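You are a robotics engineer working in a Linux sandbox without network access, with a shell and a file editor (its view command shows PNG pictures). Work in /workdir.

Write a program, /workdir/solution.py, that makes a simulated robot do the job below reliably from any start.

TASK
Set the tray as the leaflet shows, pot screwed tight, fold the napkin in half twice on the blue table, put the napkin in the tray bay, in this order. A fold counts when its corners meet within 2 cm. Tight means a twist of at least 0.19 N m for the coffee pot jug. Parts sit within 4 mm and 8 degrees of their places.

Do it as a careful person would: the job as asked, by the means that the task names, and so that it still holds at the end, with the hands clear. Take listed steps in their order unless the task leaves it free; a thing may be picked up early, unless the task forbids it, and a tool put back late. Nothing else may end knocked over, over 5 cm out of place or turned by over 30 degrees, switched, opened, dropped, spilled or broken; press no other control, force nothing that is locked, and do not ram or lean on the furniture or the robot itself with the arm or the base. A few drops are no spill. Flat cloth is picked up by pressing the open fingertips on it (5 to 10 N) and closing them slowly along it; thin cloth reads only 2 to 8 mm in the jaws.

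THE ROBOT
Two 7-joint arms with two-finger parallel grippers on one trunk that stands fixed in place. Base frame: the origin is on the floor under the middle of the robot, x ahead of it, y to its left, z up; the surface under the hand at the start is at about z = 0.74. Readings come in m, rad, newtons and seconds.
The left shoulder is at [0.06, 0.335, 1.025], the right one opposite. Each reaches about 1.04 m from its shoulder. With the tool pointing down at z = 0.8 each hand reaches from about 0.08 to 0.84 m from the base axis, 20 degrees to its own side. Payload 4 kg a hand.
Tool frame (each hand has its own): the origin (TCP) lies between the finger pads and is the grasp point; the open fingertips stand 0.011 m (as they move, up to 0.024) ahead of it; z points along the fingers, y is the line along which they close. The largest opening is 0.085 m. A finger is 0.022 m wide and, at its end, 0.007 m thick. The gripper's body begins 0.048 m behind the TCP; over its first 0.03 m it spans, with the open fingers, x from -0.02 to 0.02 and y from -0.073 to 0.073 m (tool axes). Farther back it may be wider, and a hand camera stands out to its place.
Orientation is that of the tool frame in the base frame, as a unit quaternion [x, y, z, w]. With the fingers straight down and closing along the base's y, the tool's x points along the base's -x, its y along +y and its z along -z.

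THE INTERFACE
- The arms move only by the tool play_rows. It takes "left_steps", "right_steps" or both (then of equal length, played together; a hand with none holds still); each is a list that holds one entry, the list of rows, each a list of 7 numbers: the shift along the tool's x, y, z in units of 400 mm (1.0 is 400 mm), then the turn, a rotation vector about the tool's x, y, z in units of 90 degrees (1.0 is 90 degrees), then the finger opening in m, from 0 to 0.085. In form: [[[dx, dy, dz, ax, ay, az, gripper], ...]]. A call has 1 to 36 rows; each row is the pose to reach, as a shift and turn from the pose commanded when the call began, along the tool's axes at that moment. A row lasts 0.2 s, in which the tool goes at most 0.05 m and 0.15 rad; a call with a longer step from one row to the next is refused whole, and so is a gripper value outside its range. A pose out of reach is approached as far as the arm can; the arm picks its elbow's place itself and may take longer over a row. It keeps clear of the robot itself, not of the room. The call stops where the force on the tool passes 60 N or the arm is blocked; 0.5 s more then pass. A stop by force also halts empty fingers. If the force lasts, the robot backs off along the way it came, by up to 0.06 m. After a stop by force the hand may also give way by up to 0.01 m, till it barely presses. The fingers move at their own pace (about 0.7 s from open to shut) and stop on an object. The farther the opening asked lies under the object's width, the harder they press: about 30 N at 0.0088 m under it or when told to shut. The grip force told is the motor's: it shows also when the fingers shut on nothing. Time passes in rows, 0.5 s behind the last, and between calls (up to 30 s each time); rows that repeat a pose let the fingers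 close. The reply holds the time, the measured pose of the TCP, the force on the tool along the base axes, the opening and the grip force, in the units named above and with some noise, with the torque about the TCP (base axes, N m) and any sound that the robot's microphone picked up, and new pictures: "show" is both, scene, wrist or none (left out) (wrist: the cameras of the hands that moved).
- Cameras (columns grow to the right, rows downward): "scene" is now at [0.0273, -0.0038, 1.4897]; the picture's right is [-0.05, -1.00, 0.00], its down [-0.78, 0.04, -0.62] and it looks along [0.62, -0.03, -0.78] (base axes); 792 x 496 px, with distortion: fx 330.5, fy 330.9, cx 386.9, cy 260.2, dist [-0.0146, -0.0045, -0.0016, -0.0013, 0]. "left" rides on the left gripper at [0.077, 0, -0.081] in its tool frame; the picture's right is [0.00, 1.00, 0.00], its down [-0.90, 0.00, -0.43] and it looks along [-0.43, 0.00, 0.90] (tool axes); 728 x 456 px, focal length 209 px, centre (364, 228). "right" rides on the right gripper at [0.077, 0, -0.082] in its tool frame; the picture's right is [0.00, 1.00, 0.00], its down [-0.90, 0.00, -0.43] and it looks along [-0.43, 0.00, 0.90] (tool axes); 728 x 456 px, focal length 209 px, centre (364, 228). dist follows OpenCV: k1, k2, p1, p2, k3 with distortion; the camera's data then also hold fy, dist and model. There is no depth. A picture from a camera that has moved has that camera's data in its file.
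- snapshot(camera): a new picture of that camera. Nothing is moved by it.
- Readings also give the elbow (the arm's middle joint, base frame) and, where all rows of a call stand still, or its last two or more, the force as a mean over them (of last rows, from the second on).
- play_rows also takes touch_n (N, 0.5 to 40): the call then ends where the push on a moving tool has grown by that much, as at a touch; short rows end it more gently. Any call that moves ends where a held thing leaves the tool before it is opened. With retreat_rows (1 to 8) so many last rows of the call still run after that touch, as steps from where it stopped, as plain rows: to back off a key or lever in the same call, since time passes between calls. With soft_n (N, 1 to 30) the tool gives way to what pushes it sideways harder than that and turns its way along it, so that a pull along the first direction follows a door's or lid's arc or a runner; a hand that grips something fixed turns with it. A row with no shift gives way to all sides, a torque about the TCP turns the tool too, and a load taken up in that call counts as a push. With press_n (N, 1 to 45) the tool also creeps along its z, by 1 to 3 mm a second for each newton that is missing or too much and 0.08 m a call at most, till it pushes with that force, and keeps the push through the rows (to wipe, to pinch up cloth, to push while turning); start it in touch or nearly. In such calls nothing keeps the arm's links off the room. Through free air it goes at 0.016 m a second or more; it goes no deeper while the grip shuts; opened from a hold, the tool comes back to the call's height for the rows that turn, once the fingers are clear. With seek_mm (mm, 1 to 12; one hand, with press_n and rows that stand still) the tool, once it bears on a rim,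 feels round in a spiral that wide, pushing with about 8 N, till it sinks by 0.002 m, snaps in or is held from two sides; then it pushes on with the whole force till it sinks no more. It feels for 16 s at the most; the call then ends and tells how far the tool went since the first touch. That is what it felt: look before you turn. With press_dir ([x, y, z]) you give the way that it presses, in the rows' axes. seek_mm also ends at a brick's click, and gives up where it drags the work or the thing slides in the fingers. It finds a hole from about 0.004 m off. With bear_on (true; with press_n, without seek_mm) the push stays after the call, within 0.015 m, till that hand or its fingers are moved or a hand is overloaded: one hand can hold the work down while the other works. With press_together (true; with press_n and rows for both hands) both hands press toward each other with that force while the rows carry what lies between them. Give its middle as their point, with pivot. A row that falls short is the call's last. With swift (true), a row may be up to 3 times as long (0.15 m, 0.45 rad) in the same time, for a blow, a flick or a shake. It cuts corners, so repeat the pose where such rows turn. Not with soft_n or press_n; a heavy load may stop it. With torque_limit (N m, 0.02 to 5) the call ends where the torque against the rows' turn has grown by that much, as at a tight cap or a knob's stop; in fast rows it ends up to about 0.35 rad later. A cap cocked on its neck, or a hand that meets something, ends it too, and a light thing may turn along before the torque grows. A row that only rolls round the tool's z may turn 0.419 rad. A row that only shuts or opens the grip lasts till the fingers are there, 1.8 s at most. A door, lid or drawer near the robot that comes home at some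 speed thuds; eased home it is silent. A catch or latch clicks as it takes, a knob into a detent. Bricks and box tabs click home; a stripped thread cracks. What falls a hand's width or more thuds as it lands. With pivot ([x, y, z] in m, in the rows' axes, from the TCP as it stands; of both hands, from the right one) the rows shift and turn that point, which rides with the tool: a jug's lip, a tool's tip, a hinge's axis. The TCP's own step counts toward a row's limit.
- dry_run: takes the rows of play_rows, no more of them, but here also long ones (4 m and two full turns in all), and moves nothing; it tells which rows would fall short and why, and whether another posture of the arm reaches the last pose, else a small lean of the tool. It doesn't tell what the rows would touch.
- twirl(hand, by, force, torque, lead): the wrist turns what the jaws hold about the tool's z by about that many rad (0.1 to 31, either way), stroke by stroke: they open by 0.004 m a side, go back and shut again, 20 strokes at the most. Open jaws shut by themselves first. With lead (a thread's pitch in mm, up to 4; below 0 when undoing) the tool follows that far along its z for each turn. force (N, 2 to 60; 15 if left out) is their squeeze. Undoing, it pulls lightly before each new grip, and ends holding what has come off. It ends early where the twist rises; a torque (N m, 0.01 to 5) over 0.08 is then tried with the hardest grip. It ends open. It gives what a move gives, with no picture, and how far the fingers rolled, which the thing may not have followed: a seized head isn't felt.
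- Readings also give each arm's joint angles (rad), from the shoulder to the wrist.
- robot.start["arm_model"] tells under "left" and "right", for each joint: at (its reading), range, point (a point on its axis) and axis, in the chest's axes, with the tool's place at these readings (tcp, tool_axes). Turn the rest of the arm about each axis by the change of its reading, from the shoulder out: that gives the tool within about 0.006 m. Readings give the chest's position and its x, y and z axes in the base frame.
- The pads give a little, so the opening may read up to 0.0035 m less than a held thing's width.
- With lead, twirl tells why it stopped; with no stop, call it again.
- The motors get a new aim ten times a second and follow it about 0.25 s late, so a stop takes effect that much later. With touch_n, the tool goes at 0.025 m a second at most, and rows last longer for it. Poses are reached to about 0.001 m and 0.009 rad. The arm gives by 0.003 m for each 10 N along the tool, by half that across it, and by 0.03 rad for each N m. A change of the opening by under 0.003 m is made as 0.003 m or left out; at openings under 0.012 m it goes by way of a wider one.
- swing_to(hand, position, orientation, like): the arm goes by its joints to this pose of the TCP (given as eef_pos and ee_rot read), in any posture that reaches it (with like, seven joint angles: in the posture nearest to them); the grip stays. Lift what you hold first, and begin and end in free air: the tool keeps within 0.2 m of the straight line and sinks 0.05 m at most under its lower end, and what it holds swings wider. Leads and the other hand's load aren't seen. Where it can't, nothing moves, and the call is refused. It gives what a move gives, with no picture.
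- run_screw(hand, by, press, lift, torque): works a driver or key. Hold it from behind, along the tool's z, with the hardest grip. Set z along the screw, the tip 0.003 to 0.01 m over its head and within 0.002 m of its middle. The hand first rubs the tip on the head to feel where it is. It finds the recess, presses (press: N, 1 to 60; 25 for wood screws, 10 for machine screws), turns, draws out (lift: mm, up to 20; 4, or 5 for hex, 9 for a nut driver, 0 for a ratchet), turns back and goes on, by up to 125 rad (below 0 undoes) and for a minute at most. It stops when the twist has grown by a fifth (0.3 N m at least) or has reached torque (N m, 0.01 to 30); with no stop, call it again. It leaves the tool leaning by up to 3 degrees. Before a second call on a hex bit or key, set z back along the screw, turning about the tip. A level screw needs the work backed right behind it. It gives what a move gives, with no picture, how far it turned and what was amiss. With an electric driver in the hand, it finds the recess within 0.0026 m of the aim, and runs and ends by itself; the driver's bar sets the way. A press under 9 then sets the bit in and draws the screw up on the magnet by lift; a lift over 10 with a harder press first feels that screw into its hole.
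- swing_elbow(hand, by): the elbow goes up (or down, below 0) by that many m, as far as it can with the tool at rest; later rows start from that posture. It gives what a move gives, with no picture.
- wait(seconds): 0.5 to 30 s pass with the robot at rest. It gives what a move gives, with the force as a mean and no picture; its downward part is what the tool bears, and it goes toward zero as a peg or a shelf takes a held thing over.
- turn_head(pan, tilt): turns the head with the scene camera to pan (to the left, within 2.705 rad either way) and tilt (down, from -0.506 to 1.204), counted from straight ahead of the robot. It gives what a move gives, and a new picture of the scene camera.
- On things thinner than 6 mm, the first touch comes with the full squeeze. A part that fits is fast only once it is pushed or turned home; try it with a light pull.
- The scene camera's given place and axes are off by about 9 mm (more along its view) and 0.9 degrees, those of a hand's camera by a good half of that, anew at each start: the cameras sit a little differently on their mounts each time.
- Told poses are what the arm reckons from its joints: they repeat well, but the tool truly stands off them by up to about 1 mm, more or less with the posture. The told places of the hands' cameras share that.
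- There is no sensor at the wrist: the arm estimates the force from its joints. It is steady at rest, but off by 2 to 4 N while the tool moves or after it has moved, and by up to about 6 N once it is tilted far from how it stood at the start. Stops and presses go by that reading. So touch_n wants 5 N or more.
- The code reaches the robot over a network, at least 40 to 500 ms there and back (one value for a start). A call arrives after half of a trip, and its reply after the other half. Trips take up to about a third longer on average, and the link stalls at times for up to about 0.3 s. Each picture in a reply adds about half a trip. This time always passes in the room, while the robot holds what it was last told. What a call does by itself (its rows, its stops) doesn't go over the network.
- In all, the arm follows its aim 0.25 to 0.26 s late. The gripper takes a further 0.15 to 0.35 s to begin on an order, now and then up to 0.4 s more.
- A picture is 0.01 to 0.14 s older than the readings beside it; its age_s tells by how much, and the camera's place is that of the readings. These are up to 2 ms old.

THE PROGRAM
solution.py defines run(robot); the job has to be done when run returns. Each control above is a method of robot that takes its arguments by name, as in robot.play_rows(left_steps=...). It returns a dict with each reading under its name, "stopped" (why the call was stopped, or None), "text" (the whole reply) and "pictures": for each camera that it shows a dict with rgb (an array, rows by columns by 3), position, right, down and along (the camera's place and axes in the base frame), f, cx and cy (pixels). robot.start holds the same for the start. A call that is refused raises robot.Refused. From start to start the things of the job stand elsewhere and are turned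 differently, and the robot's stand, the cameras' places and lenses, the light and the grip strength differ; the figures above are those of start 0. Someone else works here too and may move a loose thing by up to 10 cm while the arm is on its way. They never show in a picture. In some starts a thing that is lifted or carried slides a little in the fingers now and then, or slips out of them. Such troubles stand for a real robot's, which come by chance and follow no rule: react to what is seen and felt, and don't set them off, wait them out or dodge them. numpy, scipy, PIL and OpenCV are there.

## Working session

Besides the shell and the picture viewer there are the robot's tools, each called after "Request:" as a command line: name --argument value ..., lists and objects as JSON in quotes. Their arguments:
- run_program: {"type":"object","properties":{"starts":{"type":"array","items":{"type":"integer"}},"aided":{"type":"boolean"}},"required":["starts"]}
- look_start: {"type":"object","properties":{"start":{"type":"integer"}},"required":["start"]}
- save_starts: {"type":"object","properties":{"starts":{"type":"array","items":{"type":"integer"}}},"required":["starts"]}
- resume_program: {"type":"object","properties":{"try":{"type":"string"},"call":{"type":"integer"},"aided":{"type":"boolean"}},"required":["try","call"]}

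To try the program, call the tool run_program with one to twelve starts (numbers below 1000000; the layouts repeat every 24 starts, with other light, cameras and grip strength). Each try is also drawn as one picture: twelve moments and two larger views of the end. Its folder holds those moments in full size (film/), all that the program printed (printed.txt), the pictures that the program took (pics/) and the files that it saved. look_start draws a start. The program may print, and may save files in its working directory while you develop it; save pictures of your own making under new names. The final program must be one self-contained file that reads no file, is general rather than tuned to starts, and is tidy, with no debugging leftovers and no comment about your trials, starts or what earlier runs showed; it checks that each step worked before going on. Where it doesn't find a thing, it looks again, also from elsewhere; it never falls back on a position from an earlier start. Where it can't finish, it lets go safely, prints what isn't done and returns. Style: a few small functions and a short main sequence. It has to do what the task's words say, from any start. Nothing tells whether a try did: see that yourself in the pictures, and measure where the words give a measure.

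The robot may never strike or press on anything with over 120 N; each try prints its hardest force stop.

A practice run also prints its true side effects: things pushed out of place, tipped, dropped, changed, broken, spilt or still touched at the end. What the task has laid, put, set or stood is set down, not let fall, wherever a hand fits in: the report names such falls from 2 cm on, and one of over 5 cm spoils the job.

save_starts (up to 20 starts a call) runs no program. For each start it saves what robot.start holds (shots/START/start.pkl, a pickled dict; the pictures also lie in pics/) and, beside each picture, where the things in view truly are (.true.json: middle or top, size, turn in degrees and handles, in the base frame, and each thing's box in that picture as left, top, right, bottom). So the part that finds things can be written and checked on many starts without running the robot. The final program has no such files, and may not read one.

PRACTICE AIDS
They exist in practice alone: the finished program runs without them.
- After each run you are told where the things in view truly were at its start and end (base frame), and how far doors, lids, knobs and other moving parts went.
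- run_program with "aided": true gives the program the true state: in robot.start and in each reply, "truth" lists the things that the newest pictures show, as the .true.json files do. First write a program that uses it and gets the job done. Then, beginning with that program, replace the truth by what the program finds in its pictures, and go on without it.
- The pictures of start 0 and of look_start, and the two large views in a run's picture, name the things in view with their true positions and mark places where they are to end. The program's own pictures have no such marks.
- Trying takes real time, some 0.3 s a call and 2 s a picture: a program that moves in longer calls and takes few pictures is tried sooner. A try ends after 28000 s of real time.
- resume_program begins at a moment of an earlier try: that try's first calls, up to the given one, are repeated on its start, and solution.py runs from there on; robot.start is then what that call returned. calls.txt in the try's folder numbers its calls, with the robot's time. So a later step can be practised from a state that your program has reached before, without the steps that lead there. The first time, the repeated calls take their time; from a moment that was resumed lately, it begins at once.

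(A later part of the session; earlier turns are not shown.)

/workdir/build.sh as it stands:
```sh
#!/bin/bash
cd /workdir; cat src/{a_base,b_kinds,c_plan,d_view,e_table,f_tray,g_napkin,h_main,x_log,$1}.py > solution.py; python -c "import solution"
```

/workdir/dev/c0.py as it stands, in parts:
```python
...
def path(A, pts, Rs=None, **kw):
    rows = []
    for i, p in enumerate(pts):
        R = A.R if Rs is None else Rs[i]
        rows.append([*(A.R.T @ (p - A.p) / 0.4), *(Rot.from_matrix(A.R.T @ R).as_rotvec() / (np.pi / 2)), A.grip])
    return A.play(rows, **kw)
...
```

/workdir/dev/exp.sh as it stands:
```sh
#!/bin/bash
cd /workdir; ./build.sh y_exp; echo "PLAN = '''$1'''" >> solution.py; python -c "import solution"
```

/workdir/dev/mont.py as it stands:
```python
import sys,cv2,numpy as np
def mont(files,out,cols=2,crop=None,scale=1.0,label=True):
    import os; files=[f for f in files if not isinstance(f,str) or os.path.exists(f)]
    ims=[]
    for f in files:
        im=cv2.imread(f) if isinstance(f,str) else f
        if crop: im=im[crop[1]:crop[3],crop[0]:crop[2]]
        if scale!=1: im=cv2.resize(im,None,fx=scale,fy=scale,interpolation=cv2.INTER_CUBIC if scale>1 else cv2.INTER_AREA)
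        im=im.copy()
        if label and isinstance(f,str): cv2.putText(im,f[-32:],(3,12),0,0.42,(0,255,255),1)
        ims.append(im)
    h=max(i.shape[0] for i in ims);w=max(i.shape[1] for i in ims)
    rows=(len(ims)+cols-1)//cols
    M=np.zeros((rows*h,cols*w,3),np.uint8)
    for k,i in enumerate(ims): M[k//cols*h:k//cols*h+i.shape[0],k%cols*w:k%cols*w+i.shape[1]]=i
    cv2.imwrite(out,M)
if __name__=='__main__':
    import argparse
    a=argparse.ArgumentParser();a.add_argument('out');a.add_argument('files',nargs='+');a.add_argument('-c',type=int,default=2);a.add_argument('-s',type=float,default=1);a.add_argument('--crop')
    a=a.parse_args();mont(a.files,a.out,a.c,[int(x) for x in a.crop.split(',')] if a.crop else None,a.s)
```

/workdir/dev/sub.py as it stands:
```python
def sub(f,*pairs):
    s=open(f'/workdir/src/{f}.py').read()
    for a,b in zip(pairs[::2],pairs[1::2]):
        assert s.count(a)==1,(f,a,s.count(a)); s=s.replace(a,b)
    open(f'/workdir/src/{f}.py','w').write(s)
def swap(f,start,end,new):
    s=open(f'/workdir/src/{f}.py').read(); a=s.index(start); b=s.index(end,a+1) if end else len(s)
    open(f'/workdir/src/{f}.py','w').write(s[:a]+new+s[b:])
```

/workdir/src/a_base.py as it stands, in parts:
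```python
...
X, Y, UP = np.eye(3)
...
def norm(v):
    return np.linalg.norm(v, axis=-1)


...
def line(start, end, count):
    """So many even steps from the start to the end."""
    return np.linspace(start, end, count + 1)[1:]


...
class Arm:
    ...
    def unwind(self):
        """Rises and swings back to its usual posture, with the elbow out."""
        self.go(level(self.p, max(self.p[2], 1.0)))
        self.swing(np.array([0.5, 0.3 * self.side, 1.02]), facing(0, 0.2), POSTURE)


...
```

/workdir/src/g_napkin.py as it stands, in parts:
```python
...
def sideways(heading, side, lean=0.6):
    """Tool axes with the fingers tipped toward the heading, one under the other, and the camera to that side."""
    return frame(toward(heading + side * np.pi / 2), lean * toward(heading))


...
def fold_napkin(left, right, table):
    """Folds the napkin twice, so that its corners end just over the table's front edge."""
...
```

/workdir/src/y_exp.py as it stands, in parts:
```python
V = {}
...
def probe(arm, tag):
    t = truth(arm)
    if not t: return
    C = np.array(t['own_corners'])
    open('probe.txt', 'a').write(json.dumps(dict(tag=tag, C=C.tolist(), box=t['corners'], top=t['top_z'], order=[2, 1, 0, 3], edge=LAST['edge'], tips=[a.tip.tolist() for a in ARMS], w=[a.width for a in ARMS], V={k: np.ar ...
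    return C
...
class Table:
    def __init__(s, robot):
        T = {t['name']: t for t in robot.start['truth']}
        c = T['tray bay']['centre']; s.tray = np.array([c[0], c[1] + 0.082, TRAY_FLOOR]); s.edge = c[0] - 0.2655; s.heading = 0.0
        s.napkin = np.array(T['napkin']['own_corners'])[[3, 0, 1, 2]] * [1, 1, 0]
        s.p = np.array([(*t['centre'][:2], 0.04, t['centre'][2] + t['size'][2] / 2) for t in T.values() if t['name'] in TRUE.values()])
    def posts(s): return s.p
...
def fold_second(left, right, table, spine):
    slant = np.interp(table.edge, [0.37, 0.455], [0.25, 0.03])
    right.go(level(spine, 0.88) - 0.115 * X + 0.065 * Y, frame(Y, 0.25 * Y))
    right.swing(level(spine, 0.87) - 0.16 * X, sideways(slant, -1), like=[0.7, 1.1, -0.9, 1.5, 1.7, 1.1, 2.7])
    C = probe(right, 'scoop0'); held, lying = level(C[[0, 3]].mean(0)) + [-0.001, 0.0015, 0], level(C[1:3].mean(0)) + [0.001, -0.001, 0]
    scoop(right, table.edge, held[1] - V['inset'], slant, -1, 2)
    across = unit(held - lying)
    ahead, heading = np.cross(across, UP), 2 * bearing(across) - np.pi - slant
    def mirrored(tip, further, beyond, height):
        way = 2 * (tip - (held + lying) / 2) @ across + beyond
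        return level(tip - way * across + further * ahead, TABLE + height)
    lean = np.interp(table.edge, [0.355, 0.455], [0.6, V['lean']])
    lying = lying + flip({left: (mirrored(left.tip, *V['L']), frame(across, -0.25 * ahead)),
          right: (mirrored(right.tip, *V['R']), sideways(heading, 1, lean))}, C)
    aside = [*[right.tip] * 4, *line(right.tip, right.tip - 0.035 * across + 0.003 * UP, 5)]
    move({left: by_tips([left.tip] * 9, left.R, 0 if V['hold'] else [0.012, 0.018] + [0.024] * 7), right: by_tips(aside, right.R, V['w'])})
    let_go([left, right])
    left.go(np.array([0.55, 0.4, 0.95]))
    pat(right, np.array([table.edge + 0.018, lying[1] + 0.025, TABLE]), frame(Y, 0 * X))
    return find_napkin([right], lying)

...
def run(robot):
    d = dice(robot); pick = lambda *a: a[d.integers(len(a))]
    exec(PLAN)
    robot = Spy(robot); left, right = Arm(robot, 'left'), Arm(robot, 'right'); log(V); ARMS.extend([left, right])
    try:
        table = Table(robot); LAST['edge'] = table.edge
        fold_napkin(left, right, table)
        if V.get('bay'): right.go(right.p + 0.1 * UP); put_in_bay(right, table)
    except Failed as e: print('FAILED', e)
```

```bash
cd /workdir; cat > dev/s2.py <<'E'
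"""corner offsets (mm) from the bottom corner; layers bottom->top"""
import json,glob,sys,numpy as np
def load(d):
    P=[json.loads(l) for l in open(d+'/probe.txt')]
    o=[p['order'] for p in P if p['order']][0]; out={}
    for p in P:
        e=np.array([p['edge'],0,.74]); p['C']=(np.array(p['C'])[o]-e)*1e3; p['tips']=(np.array(p['tips'])-e)*1e3
        t=p['tag']; out[t+("'" if 'pat' in out else '1' if t in('lay','let_go') and 'scoop' not in out else '')]=p
    return out
f=lambda v:'['+' '.join(f'{x:3.0f}' for x in v)+']'
S=lambda C:np.linalg.norm(C[:,None]-C,axis=-1).max()
def rel(C): D=C-C[0]; return f"S={S(C):2.0f} x{f(D[1:,0])} y{f(D[1:,1])} z{f(C[:,2])}"
def dirs(runs): return sorted(sum([glob.glob(f'/workdir/runs/{r}*') for r in runs],[]))
if __name__=='__main__':
  Ps=[(d[-4:],load(d)) for d in dirs(sys.argv[1:])]; Vs=[P['scoop0']['V'] for _,P in Ps]; keys=[k for k in Vs[0] if any(v.get(k)!=Vs[0][k] for v in Vs)]; out=[]
  for d,P in sorted(Ps,key=lambda a:(round(a[1]['scoop0']['edge'],2),str(a[1]['scoop0']['V']))):
    s=P['scoop0']; C=s['C']; line=f"{d} e{s['edge']:.2f} "+' '.join(str(s['V'].get(k)) for k in keys).replace('0.0','').replace(' ','')+f" ovL{C[3,0]:.0f}"
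    if 'pat' not in P: print(line,'---',list(P)); continue
    tip=P['flip']['tips'][1]
    line+=' bite'+f(np.linalg.norm(P['scoop']['C'][2:]-P['scoop']['tips'][1],axis=1))+' slide'+f((P['row31']['C'][0]-C[0])[:2])+f((P['pat']['C'][0]-P['row31']['C'][0])[:2])+' fall'+f((P['pat']['C'][2]-tip)[:2])+' '+rel(P['pat']['C'])
    if "pat'" in P: line+='\n'+' '*60+'bay '+rel(P["pat'"]['C'])
    print(line); Q=P['pat']['C']; out.append([*(Q[2:].mean(0)-Q[:2].mean(0))[:2],S(Q)])
  print(keys,'top-bottom xy, S: mean',np.mean(out,0).round(1),'sd',np.std(out,0).round(1))
E
python dev/s2.py 061; grep -h 'NOT OK' runs/061*/log.txt
```

```text
Traceback (most recent call last):
  File "/workdir/dev/s2.py", line 15, in <module>
    Ps=[(d[-4:],load(d)) for d in dirs(sys.argv[1:])]; Vs=[P['scoop0']['V'] for _,P in Ps]; keys=[k for k in Vs[0] if any(v.get(k)!=Vs[0][k] for v in Vs)]; out=[]
                ~~~~^^^
  File "/workdir/dev/s2.py", line 4, in load
    P=[json.loads(l) for l in open(d+'/probe.txt')]
                              ~~~~^^^^^^^^^^^^^^^^
FileNotFoundError: [Errno 2] No such file or directory: '/workdir/runs/061_start1229/probe.txt'
```

```bash
cd /workdir && sed -i "s/T\['tray bay'\]\['centre'\]/T['tray bay']['top']/" src/y_exp.py
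dev/exp.sh "V.update(adv=0.001, inset=0.017, lean=1.0, loop=1, hold=1, w=0.012, L=[0.001, 0.005, 0.016], R=[0.005, -0.001, pick(0.014, 0.019)])"; python - <<'E'
import json,glob,solution as s
T=json.load(open(glob.glob('/workdir/shots/3/pics/*scene.true.json')[0]))
class R: start={'truth':T if isinstance(T,list) else T['things']}
t=s.Table(R); print(t.edge,t.napkin.shape,t.posts().shape)
E
python -m pyflakes solution.py | head
```

```text
0.45449999999999996 (4, 3) (8, 4)
python3.13: No module named pyflakes
```

Request:
run_program --starts '[1229,1253,1277,1251,1258,1282,1242,1266,1243,1267]' --aided true

```text
start 1229: the program ran to its end; ended at 104 s after 38 calls; force stops 0; side effects: none; picture: runs/062_start1229/film.png
truly, at the start (base frame, m): coffee pot boiler middle [0.7, -0.075, 0.772], turned -90.0 degrees; coffee funnel middle [0.425, -0.244, 0.779], turned -86.0 degrees; filter gasket middle [0.43, -0.314, 0.762], turned -86.0 degrees; coffee pot lid middle [0.603, -0.097, 0.757], turned -91.0 degrees; demitasse middle [0.455, -0.478, 0.762], turned -108.0 degrees; demitasse middle [0.472, -0.629, 0.762], turned 56.0 degrees; blue sugar bowl middle [0.847, -0.047, 0.758], turned 162.0 degrees; sugar bowl lid middle [0.548, -0.012, 0.755], turned -84.0 degrees; coffee pot jug middle [0.41, -0.106, 0.775], turned 100.0 degrees; napkin middle [0.571, 0.205, 0.74], its own corners [[0.374, 0.306, 0.741], [0.467, 0.019, 0.741], [0.758, 0.108, 0.741], [0.664, 0.395, 0.742]], 100% lying open; blue table top [0.715, -0.1, 0.74], turned -90.0 degrees; tray bay top [0.62, -0.432, 0.745], turned -90.0 degrees; coffee tray middle [0.62, -0.35, 0.75], turned -90.0 degrees; funnel rest middle [0.427, -0.279, 0.759], turned -86.0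 degrees; coffee tray leaflet middle [0.889, -0.34, 0.873], turned -96.0 degrees
truly, at the end (base frame, m): coffee pot boiler middle [0.7, -0.075, 0.772], turned -90.0 degrees; coffee funnel middle [0.425, -0.244, 0.779], turned -86.0 degrees; filter gasket middle [0.43, -0.314, 0.762], turned -86.0 degrees; coffee pot lid middle [0.603, -0.097, 0.757], turned -91.0 degrees; demitasse middle [0.455, -0.478, 0.762], turned -108.0 degrees; sugar bowl lid middle [0.548, -0.012, 0.755], turned -84.0 degrees; coffee pot jug middle [0.41, -0.106, 0.775], turned 100.0 degrees; napkin middle [0.412, 0.074, 0.745], its own corners [[0.348, 0.013, 0.742], [0.334, 0.016, 0.74], [0.336, 0.012, 0.735], [0.349, 0.01, 0.745]], 25% lying open; blue table top [0.715, -0.1, 0.74], turned -90.0 degrees; tray bay top [0.62, -0.432, 0.745], turned -90.0 degrees; funnel rest middle [0.427, -0.279, 0.759], turned -86.0 degrees

start 1253: the program ran to its end; ended at 109 s after 38 calls; force stops 0; side effects: none; picture: runs/062_start1253/film.png
truly, at the start (base frame, m): coffee pot boiler middle [0.7, -0.075, 0.772], turned -90.0 degrees; coffee funnel middle [0.425, -0.244, 0.779], turned -86.0 degrees; filter gasket middle [0.43, -0.314, 0.762], turned -86.0 degrees; coffee pot lid middle [0.603, -0.097, 0.757], turned -91.0 degrees; demitasse middle [0.455, -0.478, 0.762], turned -108.0 degrees; demitasse middle [0.472, -0.63, 0.762], turned 56.0 degrees; blue sugar bowl middle [0.847, -0.047, 0.758], turned 162.0 degrees; sugar bowl lid middle [0.548, -0.012, 0.755], turned -84.0 degrees; coffee pot jug middle [0.41, -0.106, 0.775], turned 100.0 degrees; napkin middle [0.571, 0.205, 0.74], its own corners [[0.374, 0.306, 0.741], [0.467, 0.019, 0.741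], [0.758, 0.107, 0.741], [0.664, 0.394, 0.742]], 100% lying open; blue table top [0.715, -0.1, 0.74], turned -90.0 degrees; tray bay top [0.62, -0.432, 0.745], turned -90.0 degrees; coffee tray middle [0.62, -0.35, 0.75], turned -90.0 degrees; funnel rest middle [0.427, -0.279, 0.759], turned -86.0 degrees; coffee tray leaflet middle [0.889, -0.34, 0.873], turned -96.0 degrees
truly, at the end (base frame, m): coffee pot boiler middle [0.7, -0.075, 0.772], turned -90.0 degrees; coffee funnel middle [0.425, -0.244, 0.779], turned -86.0 degrees; filter gasket middle [0.43, -0.314, 0.762], turned -86.0 degrees; coffee pot lid middle [0.603, -0.097, 0.757], turned -91.0 degrees; demitasse middle [0.455, -0.478, 0.762], turned -108.0 degrees; sugar bowl lid middle [0.548, -0.012, 0.755], turned -84.0 degrees; coffee pot jug middle [0.41, -0.106, 0.775], turned 100.0 degrees; napkin middle [0.41, 0.082, 0.745], its own corners [[0.341, 0.014, 0.752], [0.331, 0.018, 0.74], [0.334, 0.012, 0.734], [0.343, 0.019, 0.752]], 26% lying open; blue table top [0.715, -0.1, 0.74], turned -90.0 degrees; tray bay top [0.62, -0.432, 0.745], turned -90.0 degrees; funnel rest middle [0.427, -0.279, 0.759], turned -86.0 degrees

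start 1277: the program ran to its end; ended at 106 s after 38 calls; force stops 0; side effects: none; picture: runs/062_start1277/film.png
truly, at the start (base frame, m): coffee pot boiler middle [0.7, -0.075, 0.772], turned -90.0 degrees; coffee funnel middle [0.425, -0.244, 0.779], turned -86.0 degrees; filter gasket middle [0.43, -0.314, 0.762], turned -86.0 degrees; coffee pot lid middle [0.603, -0.097, 0.757], turned -91.0 degrees; demitasse middle [0.455, -0.478, 0.762], turned -108.0 degrees; demitasse middle [0.472, -0.629, 0.762], turned 56.0 degrees; blue sugar bowl middle [0.847, -0.047, 0.758], turned 162.0 degrees; sugar bowl lid middle [0.548, -0.012, 0.755], turned -84.0 degrees; coffee pot jug middle [0.41, -0.106, 0.775], turned 100.0 degrees; napkin middle [0.571, 0.205, 0.74], its own corners [[0.374, 0.306, 0.741], [0.467, 0.019, 0.741], [0.758, 0.108, 0.741], [0.664, 0.395, 0.742]], 100% lying open; tray bay top [0.62, -0.432, 0.745], turned -90.0 degrees; funnel rest middle [0.427, -0.279, 0.759], turned -86.0 degrees; coffee tray middle [0.62, -0.35, 0.75], turned -90.0 degrees
truly, at the end (base frame, m): coffee pot boiler middle [0.7, -0.075, 0.772], turned -90.0 degrees; coffee funnel middle [0.425, -0.244, 0.779], turned -86.0 degrees; filter gasket middle [0.43, -0.314, 0.762], turned -86.0 degrees; coffee pot lid middle [0.603, -0.097, 0.757], turned -91.0 degrees; demitasse middle [0.455, -0.478, 0.762], turned -108.0 degrees; sugar bowl lid middle [0.548, -0.012, 0.755], turned -84.0 degrees; coffee pot jug middle [0.41, -0.106, 0.775], turned 100.0 degrees; napkin middle [0.413, 0.084, 0.745], its own corners [[0.339, 0.017, 0.741], [0.332, 0.02, 0.74], [0.337, 0.013, 0.737], [0.341, 0.025, 0.749]], 27% lying open; blue table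 top [0.715, -0.1, 0.74], turned -90.0 degrees; tray bay top [0.62, -0.432, 0.745], turned -90.0 degrees; funnel rest middle [0.427, -0.279, 0.759], turned -86.0 degrees

start 1251: the program ran to its end; ended at 110 s after 38 calls; force stops 0; side effects: none; picture: runs/062_start1251/film.png
truly, at the start (base frame, m): coffee pot boiler middle [0.829, -0.126, 0.772], turned -115.0 degrees; coffee funnel middle [0.52, -0.388, 0.779], turned -96.0 degrees; filter gasket middle [0.512, -0.458, 0.762], turned -96.0 degrees; coffee pot lid middle [0.722, -0.093, 0.757], turned -93.0 degrees; demitasse middle [0.642, -0.683, 0.762], turned 11.0 degrees; demitasse middle [0.537, -0.553, 0.762], turned 161.0 degrees; blue sugar bowl middle [0.548, -0.074, 0.758], turned -85.0 degrees; sugar bowl lid middle [0.624, -0.128, 0.755], turned -107.0 degrees; coffee pot jug middle [0.529, -0.2, 0.775], turned 96.0 degrees; napkin middle [0.678, 0.186, 0.74], its own corners [[0.57, 0.38, 0.741], [0.487, 0.089, 0.741], [0.778, 0.0, 0.741], [0.86, 0.291, 0.742]], 100% lying open; blue table top [0.815, -0.15, 0.74], turned -90.0 degrees; tray bay top [0.72, -0.482, 0.745], turned -90.0 degrees; funnel rest middle [0.516, -0.423, 0.759], turned -96.0 degrees; coffee tray middle [0.72, -0.4, 0.75], turned -90.0 degrees
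truly, at the end (base frame, m): coffee pot boiler middle [0.829, -0.126, 0.772], turned -115.0 degrees; coffee funnel middle [0.52, -0.388, 0.779], turned -96.0 degrees; filter gasket middle [0.512, -0.458, 0.762], turned -96.0 degrees; coffee pot lid middle [0.722, -0.093, 0.757], turned -93.0 degrees; demitasse middle [0.642, -0.683, 0.762], turned 11.0 degrees; blue sugar bowl middle [0.548, -0.074, 0.758], turned -85.0 degrees; sugar bowl lid middle [0.624, -0.128, 0.755], turned -107.0 degrees; coffee pot jug middle [0.529, -0.2, 0.775], turned 96.0 degrees; napkin middle [0.513, 0.076, 0.745], its own corners [[0.444, 0.014, 0.741], [0.433, 0.017, 0.739], [0.436, 0.013, 0.735], [0.448, 0.01, 0.744]], 26% lying open; blue table top [0.815, -0.15, 0.74], turned -90.0 degrees; tray bay top [0.72, -0.482, 0.745], turned -90.0 degrees

start 1258: the program ran to its end; ended at 101 s after 38 calls; force stops 0; side effects: none; picture: runs/062_start1258/film.png
truly, at the start (base frame, m): coffee pot boiler middle [0.891, -0.11, 0.772], turned -92.0 degrees; coffee funnel middle [0.482, -0.268, 0.779], turned -85.0 degrees; filter gasket middle [0.488, -0.338, 0.762], turned -85.0 degrees; coffee pot lid middle [0.698, -0.054, 0.757], turned -78.0 degrees; demitasse middle [0.488, -0.432, 0.762], turned -109.0 degrees; demitasse middle [0.472, -0.583, 0.762], turned 137.0 degrees; blue sugar bowl middle [0.481, -0.033, 0.758], turned -105.0 degrees; sugar bowl lid middle [0.615, -0.082, 0.755], turned -90.0 degrees; coffee pot jug middle [0.473, -0.139, 0.775], turned -22.0 degrees; napkin middle [0.696, 0.169, 0.74], its own corners [[0.542, 0.329, 0.741], [0.537, 0.027, 0.741], [0.84, 0.015, 0.741], [0.846, 0.317, 0.742]], 100% lying open; blue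 table top [0.765, -0.1, 0.74], turned -90.0 degrees; tray bay top [0.67, -0.432, 0.745], turned -90.0 degrees; funnel rest middle [0.485, -0.303, 0.759], turned -85.0 degrees; coffee tray middle [0.67, -0.35, 0.75], turned -90.0 degrees; coffee tray leaflet middle [0.912, -0.403, 0.873], turned -88.0 degrees
truly, at the end (base frame, m): coffee funnel middle [0.482, -0.268, 0.779], turned -85.0 degrees; filter gasket middle [0.488, -0.338, 0.762], turned -85.0 degrees; coffee pot lid middle [0.698, -0.054, 0.757], turned -78.0 degrees; demitasse middle [0.488, -0.432, 0.762], turned -109.0 degrees; blue sugar bowl middle [0.481, -0.033, 0.758], turned -105.0 degrees; sugar bowl lid middle [0.615, -0.082, 0.755], turned -90.0 degrees; coffee pot jug middle [0.473, -0.139, 0.775], turned -22.0 degrees; napkin middle [0.456, 0.077, 0.745], its own corners [[0.376, 0.026, 0.741], [0.376, 0.015, 0.737], [0.381, 0.013, 0.733], [0.39, 0.014, 0.745]], 26% lying open; blue table top [0.765, -0.1, 0.74], turned -90.0 degrees; tray bay top [0.67, -0.432, 0.745], turned -90.0 degrees; funnel rest middle [0.485, -0.303, 0.759], turned -85.0 degrees

start 1282: the program ran to its end; ended at 120 s after 38 calls; force stops 0; side effects: none; picture: runs/062_start1282/film.png
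truly, at the start (base frame, m): coffee pot boiler middle [0.891, -0.11, 0.772], turned -92.0 degrees; coffee funnel middle [0.482, -0.268, 0.779], turned -85.0 degrees; filter gasket middle [0.488, -0.338, 0.762], turned -85.0 degrees; coffee pot lid middle [0.698, -0.054, 0.757], turned -78.0 degrees; demitasse middle [0.488, -0.432, 0.762], turned -109.0 degrees; demitasse middle [0.472, -0.583, 0.762], turned 137.0 degrees; blue sugar bowl middle [0.481, -0.033, 0.758], turned -105.0 degrees; sugar bowl lid middle [0.615, -0.082, 0.755], turned -90.0 degrees; coffee pot jug middle [0.473, -0.139, 0.775], turned -22.0 degrees; napkin middle [0.696, 0.169, 0.74], its own corners [[0.542, 0.329, 0.741], [0.537, 0.027, 0.741], [0.84, 0.015, 0.741], [0.846, 0.317, 0.742]], 100% lying open; blue table top [0.765, -0.1, 0.74], turned -90.0 degrees; tray bay top [0.67, -0.432, 0.745], turned -90.0 degrees; funnel rest middle [0.485, -0.303, 0.759], turned -85.0 degrees; coffee tray middle [0.67, -0.35, 0.75], turned -90.0 degrees
truly, at the end (base frame, m): coffee funnel middle [0.482, -0.268, 0.779], turned -85.0 degrees; filter gasket middle [0.488, -0.338, 0.762], turned -85.0 degrees; coffee pot lid middle [0.698, -0.054, 0.757], turned -78.0 degrees; demitasse middle [0.488, -0.432, 0.762], turned -109.0 degrees; blue sugar bowl middle [0.481, -0.033, 0.758], turned -105.0 degrees; sugar bowl lid middle [0.615, -0.082, 0.755], turned -90.0 degrees; coffee pot jug middle [0.473, -0.139, 0.775], turned -22.0 degrees; napkin middle [0.463, 0.075, 0.744], its own corners [[0.396, 0.01, 0.743], [0.381, 0.015, 0.74], [0.385, 0.01, 0.735], [0.397, 0.012, 0.746]], 27% lying open; blue table top [0.765, -0.1, 0.74], turned -90.0 degrees; tray bay top [0.67, -0.432, 0.745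], turned -90.0 degrees; funnel rest middle [0.485, -0.303, 0.759], turned -85.0 degrees

start 1242: the program ran to its end; ended at 120 s after 45 calls; force stops 0; side effects: none; picture: runs/062_start1242/film.png
truly, at the start (base frame, m): coffee pot boiler middle [0.805, -0.078, 0.772], turned -114.0 degrees; coffee funnel middle [0.531, -0.25, 0.779], turned -102.0 degrees; filter gasket middle [0.517, -0.319, 0.762], turned -102.0 degrees; coffee pot lid middle [0.7, -0.08, 0.757], turned -90.0 degrees; demitasse middle [0.554, -0.439, 0.762], turned 45.0 degrees; demitasse middle [0.651, -0.593, 0.762], turned 28.0 degrees; blue sugar bowl middle [0.525, -0.021, 0.758], turned -159.0 degrees; sugar bowl lid middle [0.624, -0.097, 0.755], turned -89.0 degrees; coffee pot jug middle [0.518, -0.13, 0.775], turned -11.0 degrees; napkin middle [0.686, 0.198, 0.74], its own corners [[0.523, 0.349, 0.741], [0.535, 0.047, 0.741], [0.839, 0.053, 0.741], [0.827, 0.355, 0.742]], 100% lying open; blue table top [0.815, -0.1, 0.74], turned -90.0 degrees; tray bay top [0.72, -0.432, 0.745], turned -90.0 degrees; funnel rest middle [0.524, -0.284, 0.759], turned -102.0 degrees; coffee tray middle [0.72, -0.35, 0.75], turned -90.0 degrees
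truly, at the end (base frame, m): coffee pot boiler middle [0.805, -0.078, 0.772], turned -114.0 degrees; coffee funnel middle [0.531, -0.25, 0.779], turned -102.0 degrees; filter gasket middle [0.517, -0.319, 0.762], turned -102.0 degrees; coffee pot lid middle [0.7, -0.08, 0.757], turned -90.0 degrees; demitasse middle [0.554, -0.439, 0.762], turned 45.0 degrees; blue sugar bowl middle [0.525, -0.021, 0.758], turned -159.0 degrees; sugar bowl lid middle [0.624, -0.097, 0.755], turned -89.0 degrees; coffee pot jug middle [0.518, -0.13, 0.775], turned -11.0 degrees; napkin middle [0.508, 0.075, 0.744], its own corners [[0.442, -0.003, 0.739], [0.432, 0.01, 0.738], [0.436, 0.006, 0.734], [0.446, 0.004, 0.746]], 26% lying open; blue table top [0.815, -0.1, 0.74], turned -90.0 degrees; tray bay top [0.72, -0.432, 0.745], turned -90.0 degrees; funnel rest middle [0.524, -0.284, 0.759], turned -102.0 degrees

start 1266: the program ran to its end; ended at 107 s after 45 calls; force stops 0; side effects: none; picture: runs/062_start1266/film.png
truly, at the start (base frame, m): coffee pot boiler middle [0.805, -0.078, 0.772], turned -114.0 degrees; coffee funnel middle [0.531, -0.25, 0.779], turned -102.0 degrees; filter gasket middle [0.516, -0.319, 0.762], turned -102.0 degrees; coffee pot lid middle [0.7, -0.08, 0.757], turned -90.0 degrees; demitasse middle [0.554, -0.439, 0.762], turned 45.0 degrees; demitasse middle [0.651, -0.594, 0.762], turned 28.0 degrees; blue sugar bowl middle [0.525, -0.021, 0.758], turned -159.0 degrees; sugar bowl lid middle [0.624, -0.097, 0.755], turned -89.0 degrees; coffee pot jug middle [0.518, -0.13, 0.775], turned -11.0 degrees; napkin middle [0.686, 0.198, 0.74], its own corners [[0.523, 0.349, 0.741], [0.535, 0.047, 0.741], [0.839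, 0.053, 0.741], [0.827, 0.355, 0.742]], 100% lying open; blue table top [0.815, -0.1, 0.74], turned -90.0 degrees; tray bay top [0.72, -0.432, 0.745], turned -90.0 degrees; funnel rest middle [0.524, -0.284, 0.759], turned -102.0 degrees; coffee tray middle [0.72, -0.35, 0.75], turned -90.0 degrees
truly, at the end (base frame, m): coffee pot boiler middle [0.805, -0.078, 0.772], turned -114.0 degrees; coffee funnel middle [0.531, -0.25, 0.779], turned -102.0 degrees; filter gasket middle [0.516, -0.319, 0.762], turned -102.0 degrees; coffee pot lid middle [0.7, -0.08, 0.757], turned -90.0 degrees; demitasse middle [0.554, -0.439, 0.762], turned 45.0 degrees; blue sugar bowl middle [0.525, -0.021, 0.758], turned -159.0 degrees; sugar bowl lid middle [0.624, -0.097, 0.755], turned -89.0 degrees; coffee pot jug middle [0.518, -0.13, 0.775], turned -11.0 degrees; napkin middle [0.508, 0.079, 0.745], its own corners [[0.441, -0.001, 0.738], [0.432, 0.013, 0.738], [0.438, 0.008, 0.735], [0.445, 0.008, 0.745]], 26% lying open; blue table top [0.815, -0.1, 0.74], turned -90.0 degrees; tray bay top [0.72, -0.432, 0.745], turned -90.0 degrees; funnel rest middle [0.524, -0.284, 0.759], turned -102.0 degrees

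start 1243: the program ran to its end; ended at 93 s after 38 calls; force stops 0; side effects: none; picture: runs/062_start1243/film.png
truly, at the start (base frame, m): coffee pot boiler middle [0.836, -0.073, 0.772], turned -102.0 degrees; coffee funnel middle [0.496, -0.315, 0.779], turned -97.0 degrees; filter gasket middle [0.487, -0.384, 0.762], turned -97.0 degrees; coffee pot lid middle [0.714, -0.078, 0.757], turned -68.0 degrees; demitasse middle [0.477, -0.476, 0.762], turned 150.0 degrees; demitasse middle [0.616, -0.626, 0.762], turned 51.0 degrees; blue sugar bowl middle [0.471, -0.034, 0.758], turned -80.0 degrees; sugar bowl lid middle [0.579, -0.07, 0.755], turned -172.0 degrees; coffee pot jug middle [0.487, -0.141, 0.775], turned 89.0 degrees; napkin middle [0.606, 0.219, 0.74], its own corners [[0.447, 0.374, 0.741], [0.452, 0.071, 0.741], [0.755, 0.07, 0.741], [0.751, 0.372, 0.742]], 100% lying open; blue table top [0.765, -0.1, 0.74], turned -90.0 degrees; tray bay top [0.67, -0.432, 0.745], turned -90.0 degrees; funnel rest middle [0.491, -0.35, 0.759], turned -97.0 degrees; coffee tray middle [0.67, -0.35, 0.75], turned -90.0 degrees
truly, at the end (base frame, m): coffee funnel middle [0.496, -0.315, 0.779], turned -97.0 degrees; filter gasket middle [0.487, -0.384, 0.762], turned -97.0 degrees; coffee pot lid middle [0.714, -0.078, 0.757], turned -68.0 degrees; demitasse middle [0.477, -0.476, 0.762], turned 150.0 degrees; blue sugar bowl middle [0.471, -0.034, 0.758], turned -80.0 degrees; sugar bowl lid middle [0.579, -0.07, 0.755], turned -172.0 degrees; coffee pot jug middle [0.487, -0.141, 0.775], turned 89.0 degrees; napkin middle [0.457, 0.081, 0.745], its own corners [[0.392, -0.002, 0.739], [0.382, 0.015, 0.738], [0.386, 0.01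, 0.734], [0.396, 0.009, 0.746]], 27% lying open; blue table top [0.765, -0.1, 0.74], turned -90.0 degrees; tray bay top [0.67, -0.432, 0.745], turned -90.0 degrees; funnel rest middle [0.491, -0.35, 0.759], turned -97.0 degrees

start 1267: the program ran to its end; ended at 96 s after 38 calls; force stops 0; side effects: none; picture: runs/062_start1267/film.png
truly, at the start (base frame, m): coffee pot boiler middle [0.836, -0.073, 0.772], turned -102.0 degrees; coffee funnel middle [0.496, -0.315, 0.779], turned -97.0 degrees; filter gasket middle [0.487, -0.384, 0.762], turned -97.0 degrees; coffee pot lid middle [0.714, -0.078, 0.757], turned -68.0 degrees; demitasse middle [0.477, -0.476, 0.762], turned 150.0 degrees; demitasse middle [0.616, -0.626, 0.762], turned 51.0 degrees; blue sugar bowl middle [0.471, -0.034, 0.758], turned -80.0 degrees; sugar bowl lid middle [0.579, -0.07, 0.755], turned -172.0 degrees; coffee pot jug middle [0.487, -0.141, 0.775], turned 89.0 degrees; napkin middle [0.606, 0.219, 0.74], its own corners [[0.447, 0.374, 0.741], [0.452, 0.071, 0.741], [0.755, 0.07, 0.741], [0.751, 0.372, 0.742]], 100% lying open; blue table top [0.765, -0.1, 0.74], turned -90.0 degrees; tray bay top [0.67, -0.432, 0.745], turned -90.0 degrees; funnel rest middle [0.491, -0.35, 0.759], turned -97.0 degrees; coffee tray middle [0.67, -0.35, 0.75], turned -90.0 degrees
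truly, at the end (base frame, m): coffee funnel middle [0.496, -0.315, 0.779], turned -97.0 degrees; filter gasket middle [0.487, -0.384, 0.762], turned -97.0 degrees; coffee pot lid middle [0.714, -0.078, 0.757], turned -68.0 degrees; demitasse middle [0.477, -0.476, 0.762], turned 150.0 degrees; blue sugar bowl middle [0.471, -0.034, 0.758], turned -80.0 degrees; sugar bowl lid middle [0.579, -0.07, 0.755], turned -172.0 degrees; coffee pot jug middle [0.487, -0.141, 0.775], turned 89.0 degrees; napkin middle [0.454, 0.073, 0.746], its own corners [[0.402, -0.013, 0.749], [0.382, 0.008, 0.738], [0.386, 0.004, 0.733], [0.394, -0.001, 0.745]], 26% lying open; blue table top [0.765, -0.1, 0.74], turned -90.0 degrees; tray bay top [0.67, -0.432, 0.745], turned -90.0 degrees; funnel rest middle [0.491, -0.35, 0.759], turned -97.0 degrees
```

```bash
cd /workdir; python dev/s2.py 062; grep -h 'NOT OK' runs/062*/log.txt
```

```text
1229 e0.35 [05,-01,14] ovL-15 bite[ 29  20] slide[ -4   5][  3  -1] fall[-10 -20] S=17 x[ -2  12  13] y[  4   1  -2] z[ -5   0   2   5]
1253 e0.35 [05,-01,19] ovL-13 bite[ 28  19] slide[ -2   5][ -1   0] fall[-15 -18] S=21 x[ -3   7   9] y[  6   2   7] z[ -6   0  12  12]
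1277 e0.35 [05,-01,19] ovL-13 bite[ 29  20] slide[ -3   5][  0   0] fall[-17 -17] S=17 x[ -5   2   4] y[  7   4  12] z[ -3   0   1   9]
1258 e0.40 [05,-01,14] ovL-4 bite[ 23  10] slide[ -3   4][ -3  -6] fall[-21 -11] S=19 x[ -5  -5   9] y[  2  13   1] z[ -7  -4   1   5]
1267 e0.40 [05,-01,14] ovL-14 bite[ 31  21] slide[  1  -2][ -1  -1] fall[ -9 -38] S=31 x[ -4  16   8] y[  4 -17  -5] z[ -7  -2   9   5]
1243 e0.40 [05,-01,19] ovL-13 bite[ 27  18] slide[  0  -1][ -1   0] fall[-16 -30] S=20 x[ -4   6  10] y[  5 -12  -1] z[ -6  -2  -1   6]
1282 e0.40 [05,-01,19] ovL-14 bite[ 31  20] slide[ -3   6][  0  -2] fall[-12 -22] S=17 x[ -4  11  12] y[  5   0   2] z[ -5   0   3   6]
1242 e0.45 [05,-01,14] ovL-13 bite[ 32  22] slide[  1  -1][ -3   1] fall[-21 -27] S=17 x[ -4   6  10] y[  4  -9  -2] z[ -6  -2  -1   6]
1266 e0.45 [05,-01,14] ovL-12 bite[ 29  19] slide[  1  -1][ -2   1] fall[-18 -28] S=17 x[ -6   3   7] y[  5  -9   0] z[ -5  -2  -2   5]
1251 e0.45 [05,-01,19] ovL-13 bite[ 32  22] slide[ -3   4][  0   2] fall[-16 -18] S=17 x[ -3   8  12] y[  4   1  -3] z[ -5  -1   1   4]
['R'] top-bottom xy, S: mean [10.  -3.2 19.4] sd [3.1 5.8 4.1]
11 NOT OK right [0.023 -0.177 -0.016] [0.86 1.18 2.07 1.58 -1.16 2.05 -3.06] None
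87 NOT OK right [-1.3 -8.2 4.7] [0.96 1.25 -0.83 0.99 1.47 1.31 2.86] None
12 NOT OK right [-0.002 -0.195 -0.01] [0.86 1.16 2.1 1.66 -1.1 2.05 -3.06] None
77 NOT OK right [-0.8 -8.6 4.8] [0.95 1.25 -0.83 0.99 1.47 1.31 2.86] None
13 NOT OK right [0.031 -0.227 -0.018] [0.74 1.17 2.05 1.57 -1.16 2.05 -3.06] None
11 NOT OK right [0.022 -0.209 0.011] [0.8 1.1 2.05 1.53 -1.1 2.05 -3.06] None
77 NOT OK right [-3.7 -10.2 5.5] [0.96 1.24 -0.81 1 1.45 1.3 2.86] None
11 NOT OK right [0.001 -0.193 -0.016] [0.86 1.17 2.09 1.65 -1.11 2.05 -3.06] None
```

```bash
cd /workdir; python - <<'E'
import sys; sys.path.insert(0,'dev')
from s2 import *
for d in dirs(['062']):
    P=load(d); s=P['scoop0']['C']; t=P['scoop']['tips'][1]
    print(d[-4:],'inset',f(s[2:,1]-t[1]),'scoop',f(P['scoop']['C'][2]-t),f(P['scoop']['C'][3]-t),'flip',*[f(P['flip']['C'][k]-P['flip']['tips'][1]) for k in(2,3)],'go',*[f(P['let_go']['C'][k]-P['flip']['tips'][1]) for k in(2,3)],'pat',f((P['pat']['C'][2]-P['flip']['tips'][1])[:2]),'w%.1f'%(P['flip']['w'][1]*1e3))
E
ls runs/062_start1267/pics | grep png | tail -8 | tr '\n' ' '; ls runs/062_start1282/pics | grep png | tail -8 | tr '\n' ' '
```

```text
1229 inset [ 20  13] scoop [-18   8  22] [-13   0  16] flip [-16  -1  20] [-12  -0  16] go [ -8 -24  -4] [ -5 -25   0] pat [-10 -20] w2.4
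1242 inset [ 19  13] scoop [-17  10  25] [-13   3  17] flip [-27  -6  16] [-19  -6  12] go [-22 -25 -16] [-18 -18  -9] pat [-21 -27] w2.2
1243 inset [ 18  11] scoop [-15   8  21] [-10   2  14] flip [-19  -5  17] [-13  -5  12] go [-17 -29 -21] [-12 -19 -15] pat [-16 -30] w2.0
1251 inset [ 19  13] scoop [-18  10  25] [-13   4  17] flip [-26  -6  16] [-18  -5  12] go [-15 -23 -12] [-10 -22  -3] pat [-16 -18] w2.0
1253 inset [ 19  12] scoop [-16   7  22] [-12   1  14] flip [-11  11  20] [ -8  -1  13] go [-15 -18  -7] [-13 -14  -7] pat [-15 -18] w2.9
1258 inset [ 17  13] scoop [-13  11  15] [ -6   8   3] flip [-16  -8  12] [ -6 -10   3] go [-20 -12  -9] [ -5 -23  -9] pat [-21 -11] w1.9
1266 inset [ 19  12] scoop [-15  13  21] [-11   5  15] flip [-22 -10  13] [-16  -8  10] go [-18 -28 -16] [-14 -19 -10] pat [-18 -28] w2.1
1267 inset [ 19  13] scoop [-18   8  24] [-13   2  17] flip [-22  -4  20] [-16  -4  15] go [-21 -23 -14] [-16 -25  -1] pat [ -9 -38] w2.2
1277 inset [ 19  12] scoop [-17   5  23] [-12   0  16] flip [ -8  14  18] [ -7   3  13] go [-17 -17 -19] [-15  -9  -9] pat [-17 -17] w2.5
1282 inset [ 19  12] scoop [-18   8  24] [-12   1  17] flip [-22  -3  20] [-15  -2  14] go [-10 -25 -12] [ -7 -21  -2] pat [-12 -22] w2.0
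022_right.png 028_right.png 033_right.png 036_right.png 038_right.png 042_right.png 049_right.png 050_right.png 022_right.png 028_right.png 033_right.png 036_right.png 038_right.png 042_right.png 049_right.png 050_right.png 
```

```bash
cd /workdir && rm -f v/m.png; python dev/mont.py v/m.png runs/062_start{1267,1282,1229}/pics/{033,036,038,042}_right.png -c 4 -s 0.8 --crop 140 0 620 400
```

```text
usage: mont.py [-h] [-c C] [-s S] [--crop CROP] out files [files ...]
mont.py: error: unrecognized arguments: 0 620 400
```

View /workdir/v/m.png

```text
The path /workdir/v/m.png does not exist. Please provide a valid path.
```

```bash
cd /workdir && rm -f v/m.png; python dev/mont.py v/m.png runs/062_start{1267,1282,1229}/pics/{033,036,038,042}_right.png -c 4 -s 0.9 --crop 140,0,620,400
```

```text
(no output)
```

View /workdir/v/m.png

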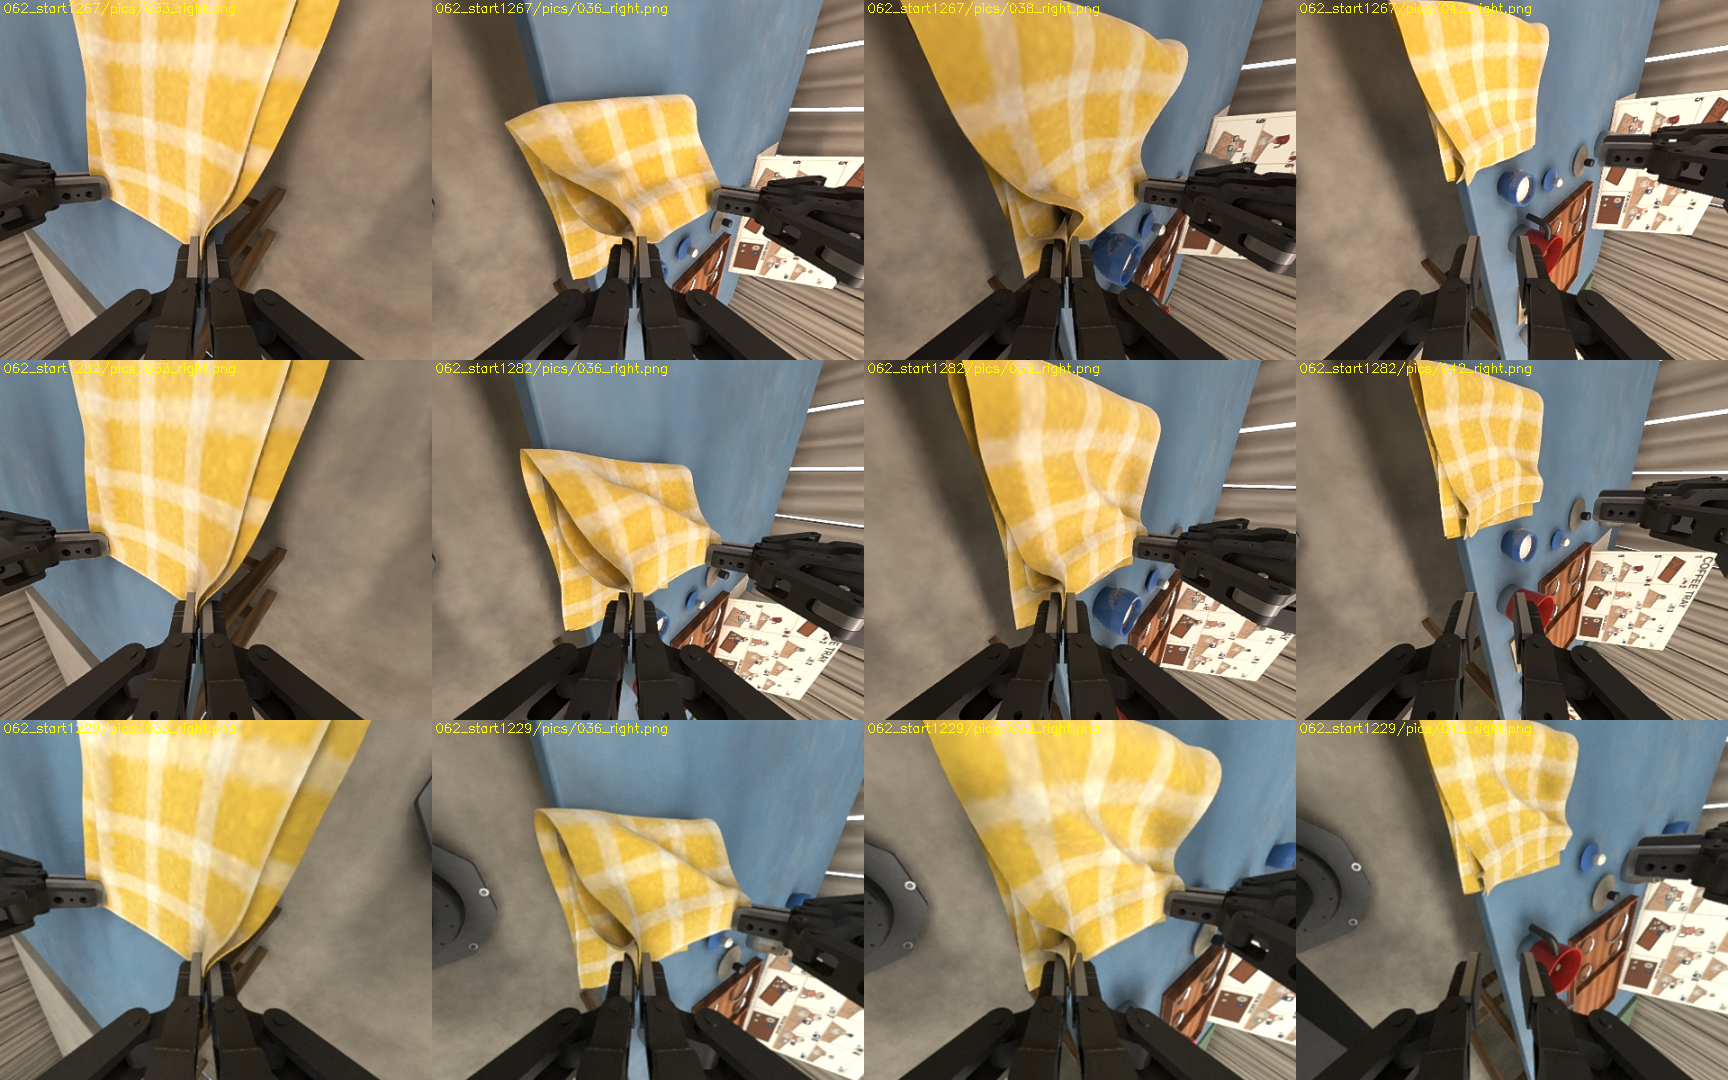

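```bash
cd /workdir && python - <<'E'
import sys; sys.path.insert(0,'dev')
from sub import *
sub('y_exp',"sideways(heading, 1, lean))}, C)","sideways(heading if V['head'] is None else V['head'], 1, lean))}, C)",
"""    aside = [*[right.tip] * 4, *line(right.tip, right.tip - 0.035 * across + 0.003 * UP, 5)]
""","""    way = -across + UP * (across @ right.R[:, 1]) / right.R[2, 1]
    aside = [*[right.tip] * 4, *line(right.tip, right.tip + 0.035 * way + 0.003 * UP, 5)]
""",
"""    slant = np.interp(table.edge, [0.37, 0.455], [0.25, 0.03])
""","""    slant = np.interp(table.edge, [0.37, 0.455], [0.25, 0.03])
""",
"        fold_napkin(left, right, table)\n","        right.unwind(); fold_napkin(left, right, table)\n")
E
dev/exp.sh "V.update(adv=0.001, inset=0.017, lean=0.8, loop=0, hold=1, w=0.012, L=[-0.002, 0.005, 0.016], R=[0.0, 0.0, 0.018], head=pick(0.25, 0.55))"
```

```text
(no output)
```

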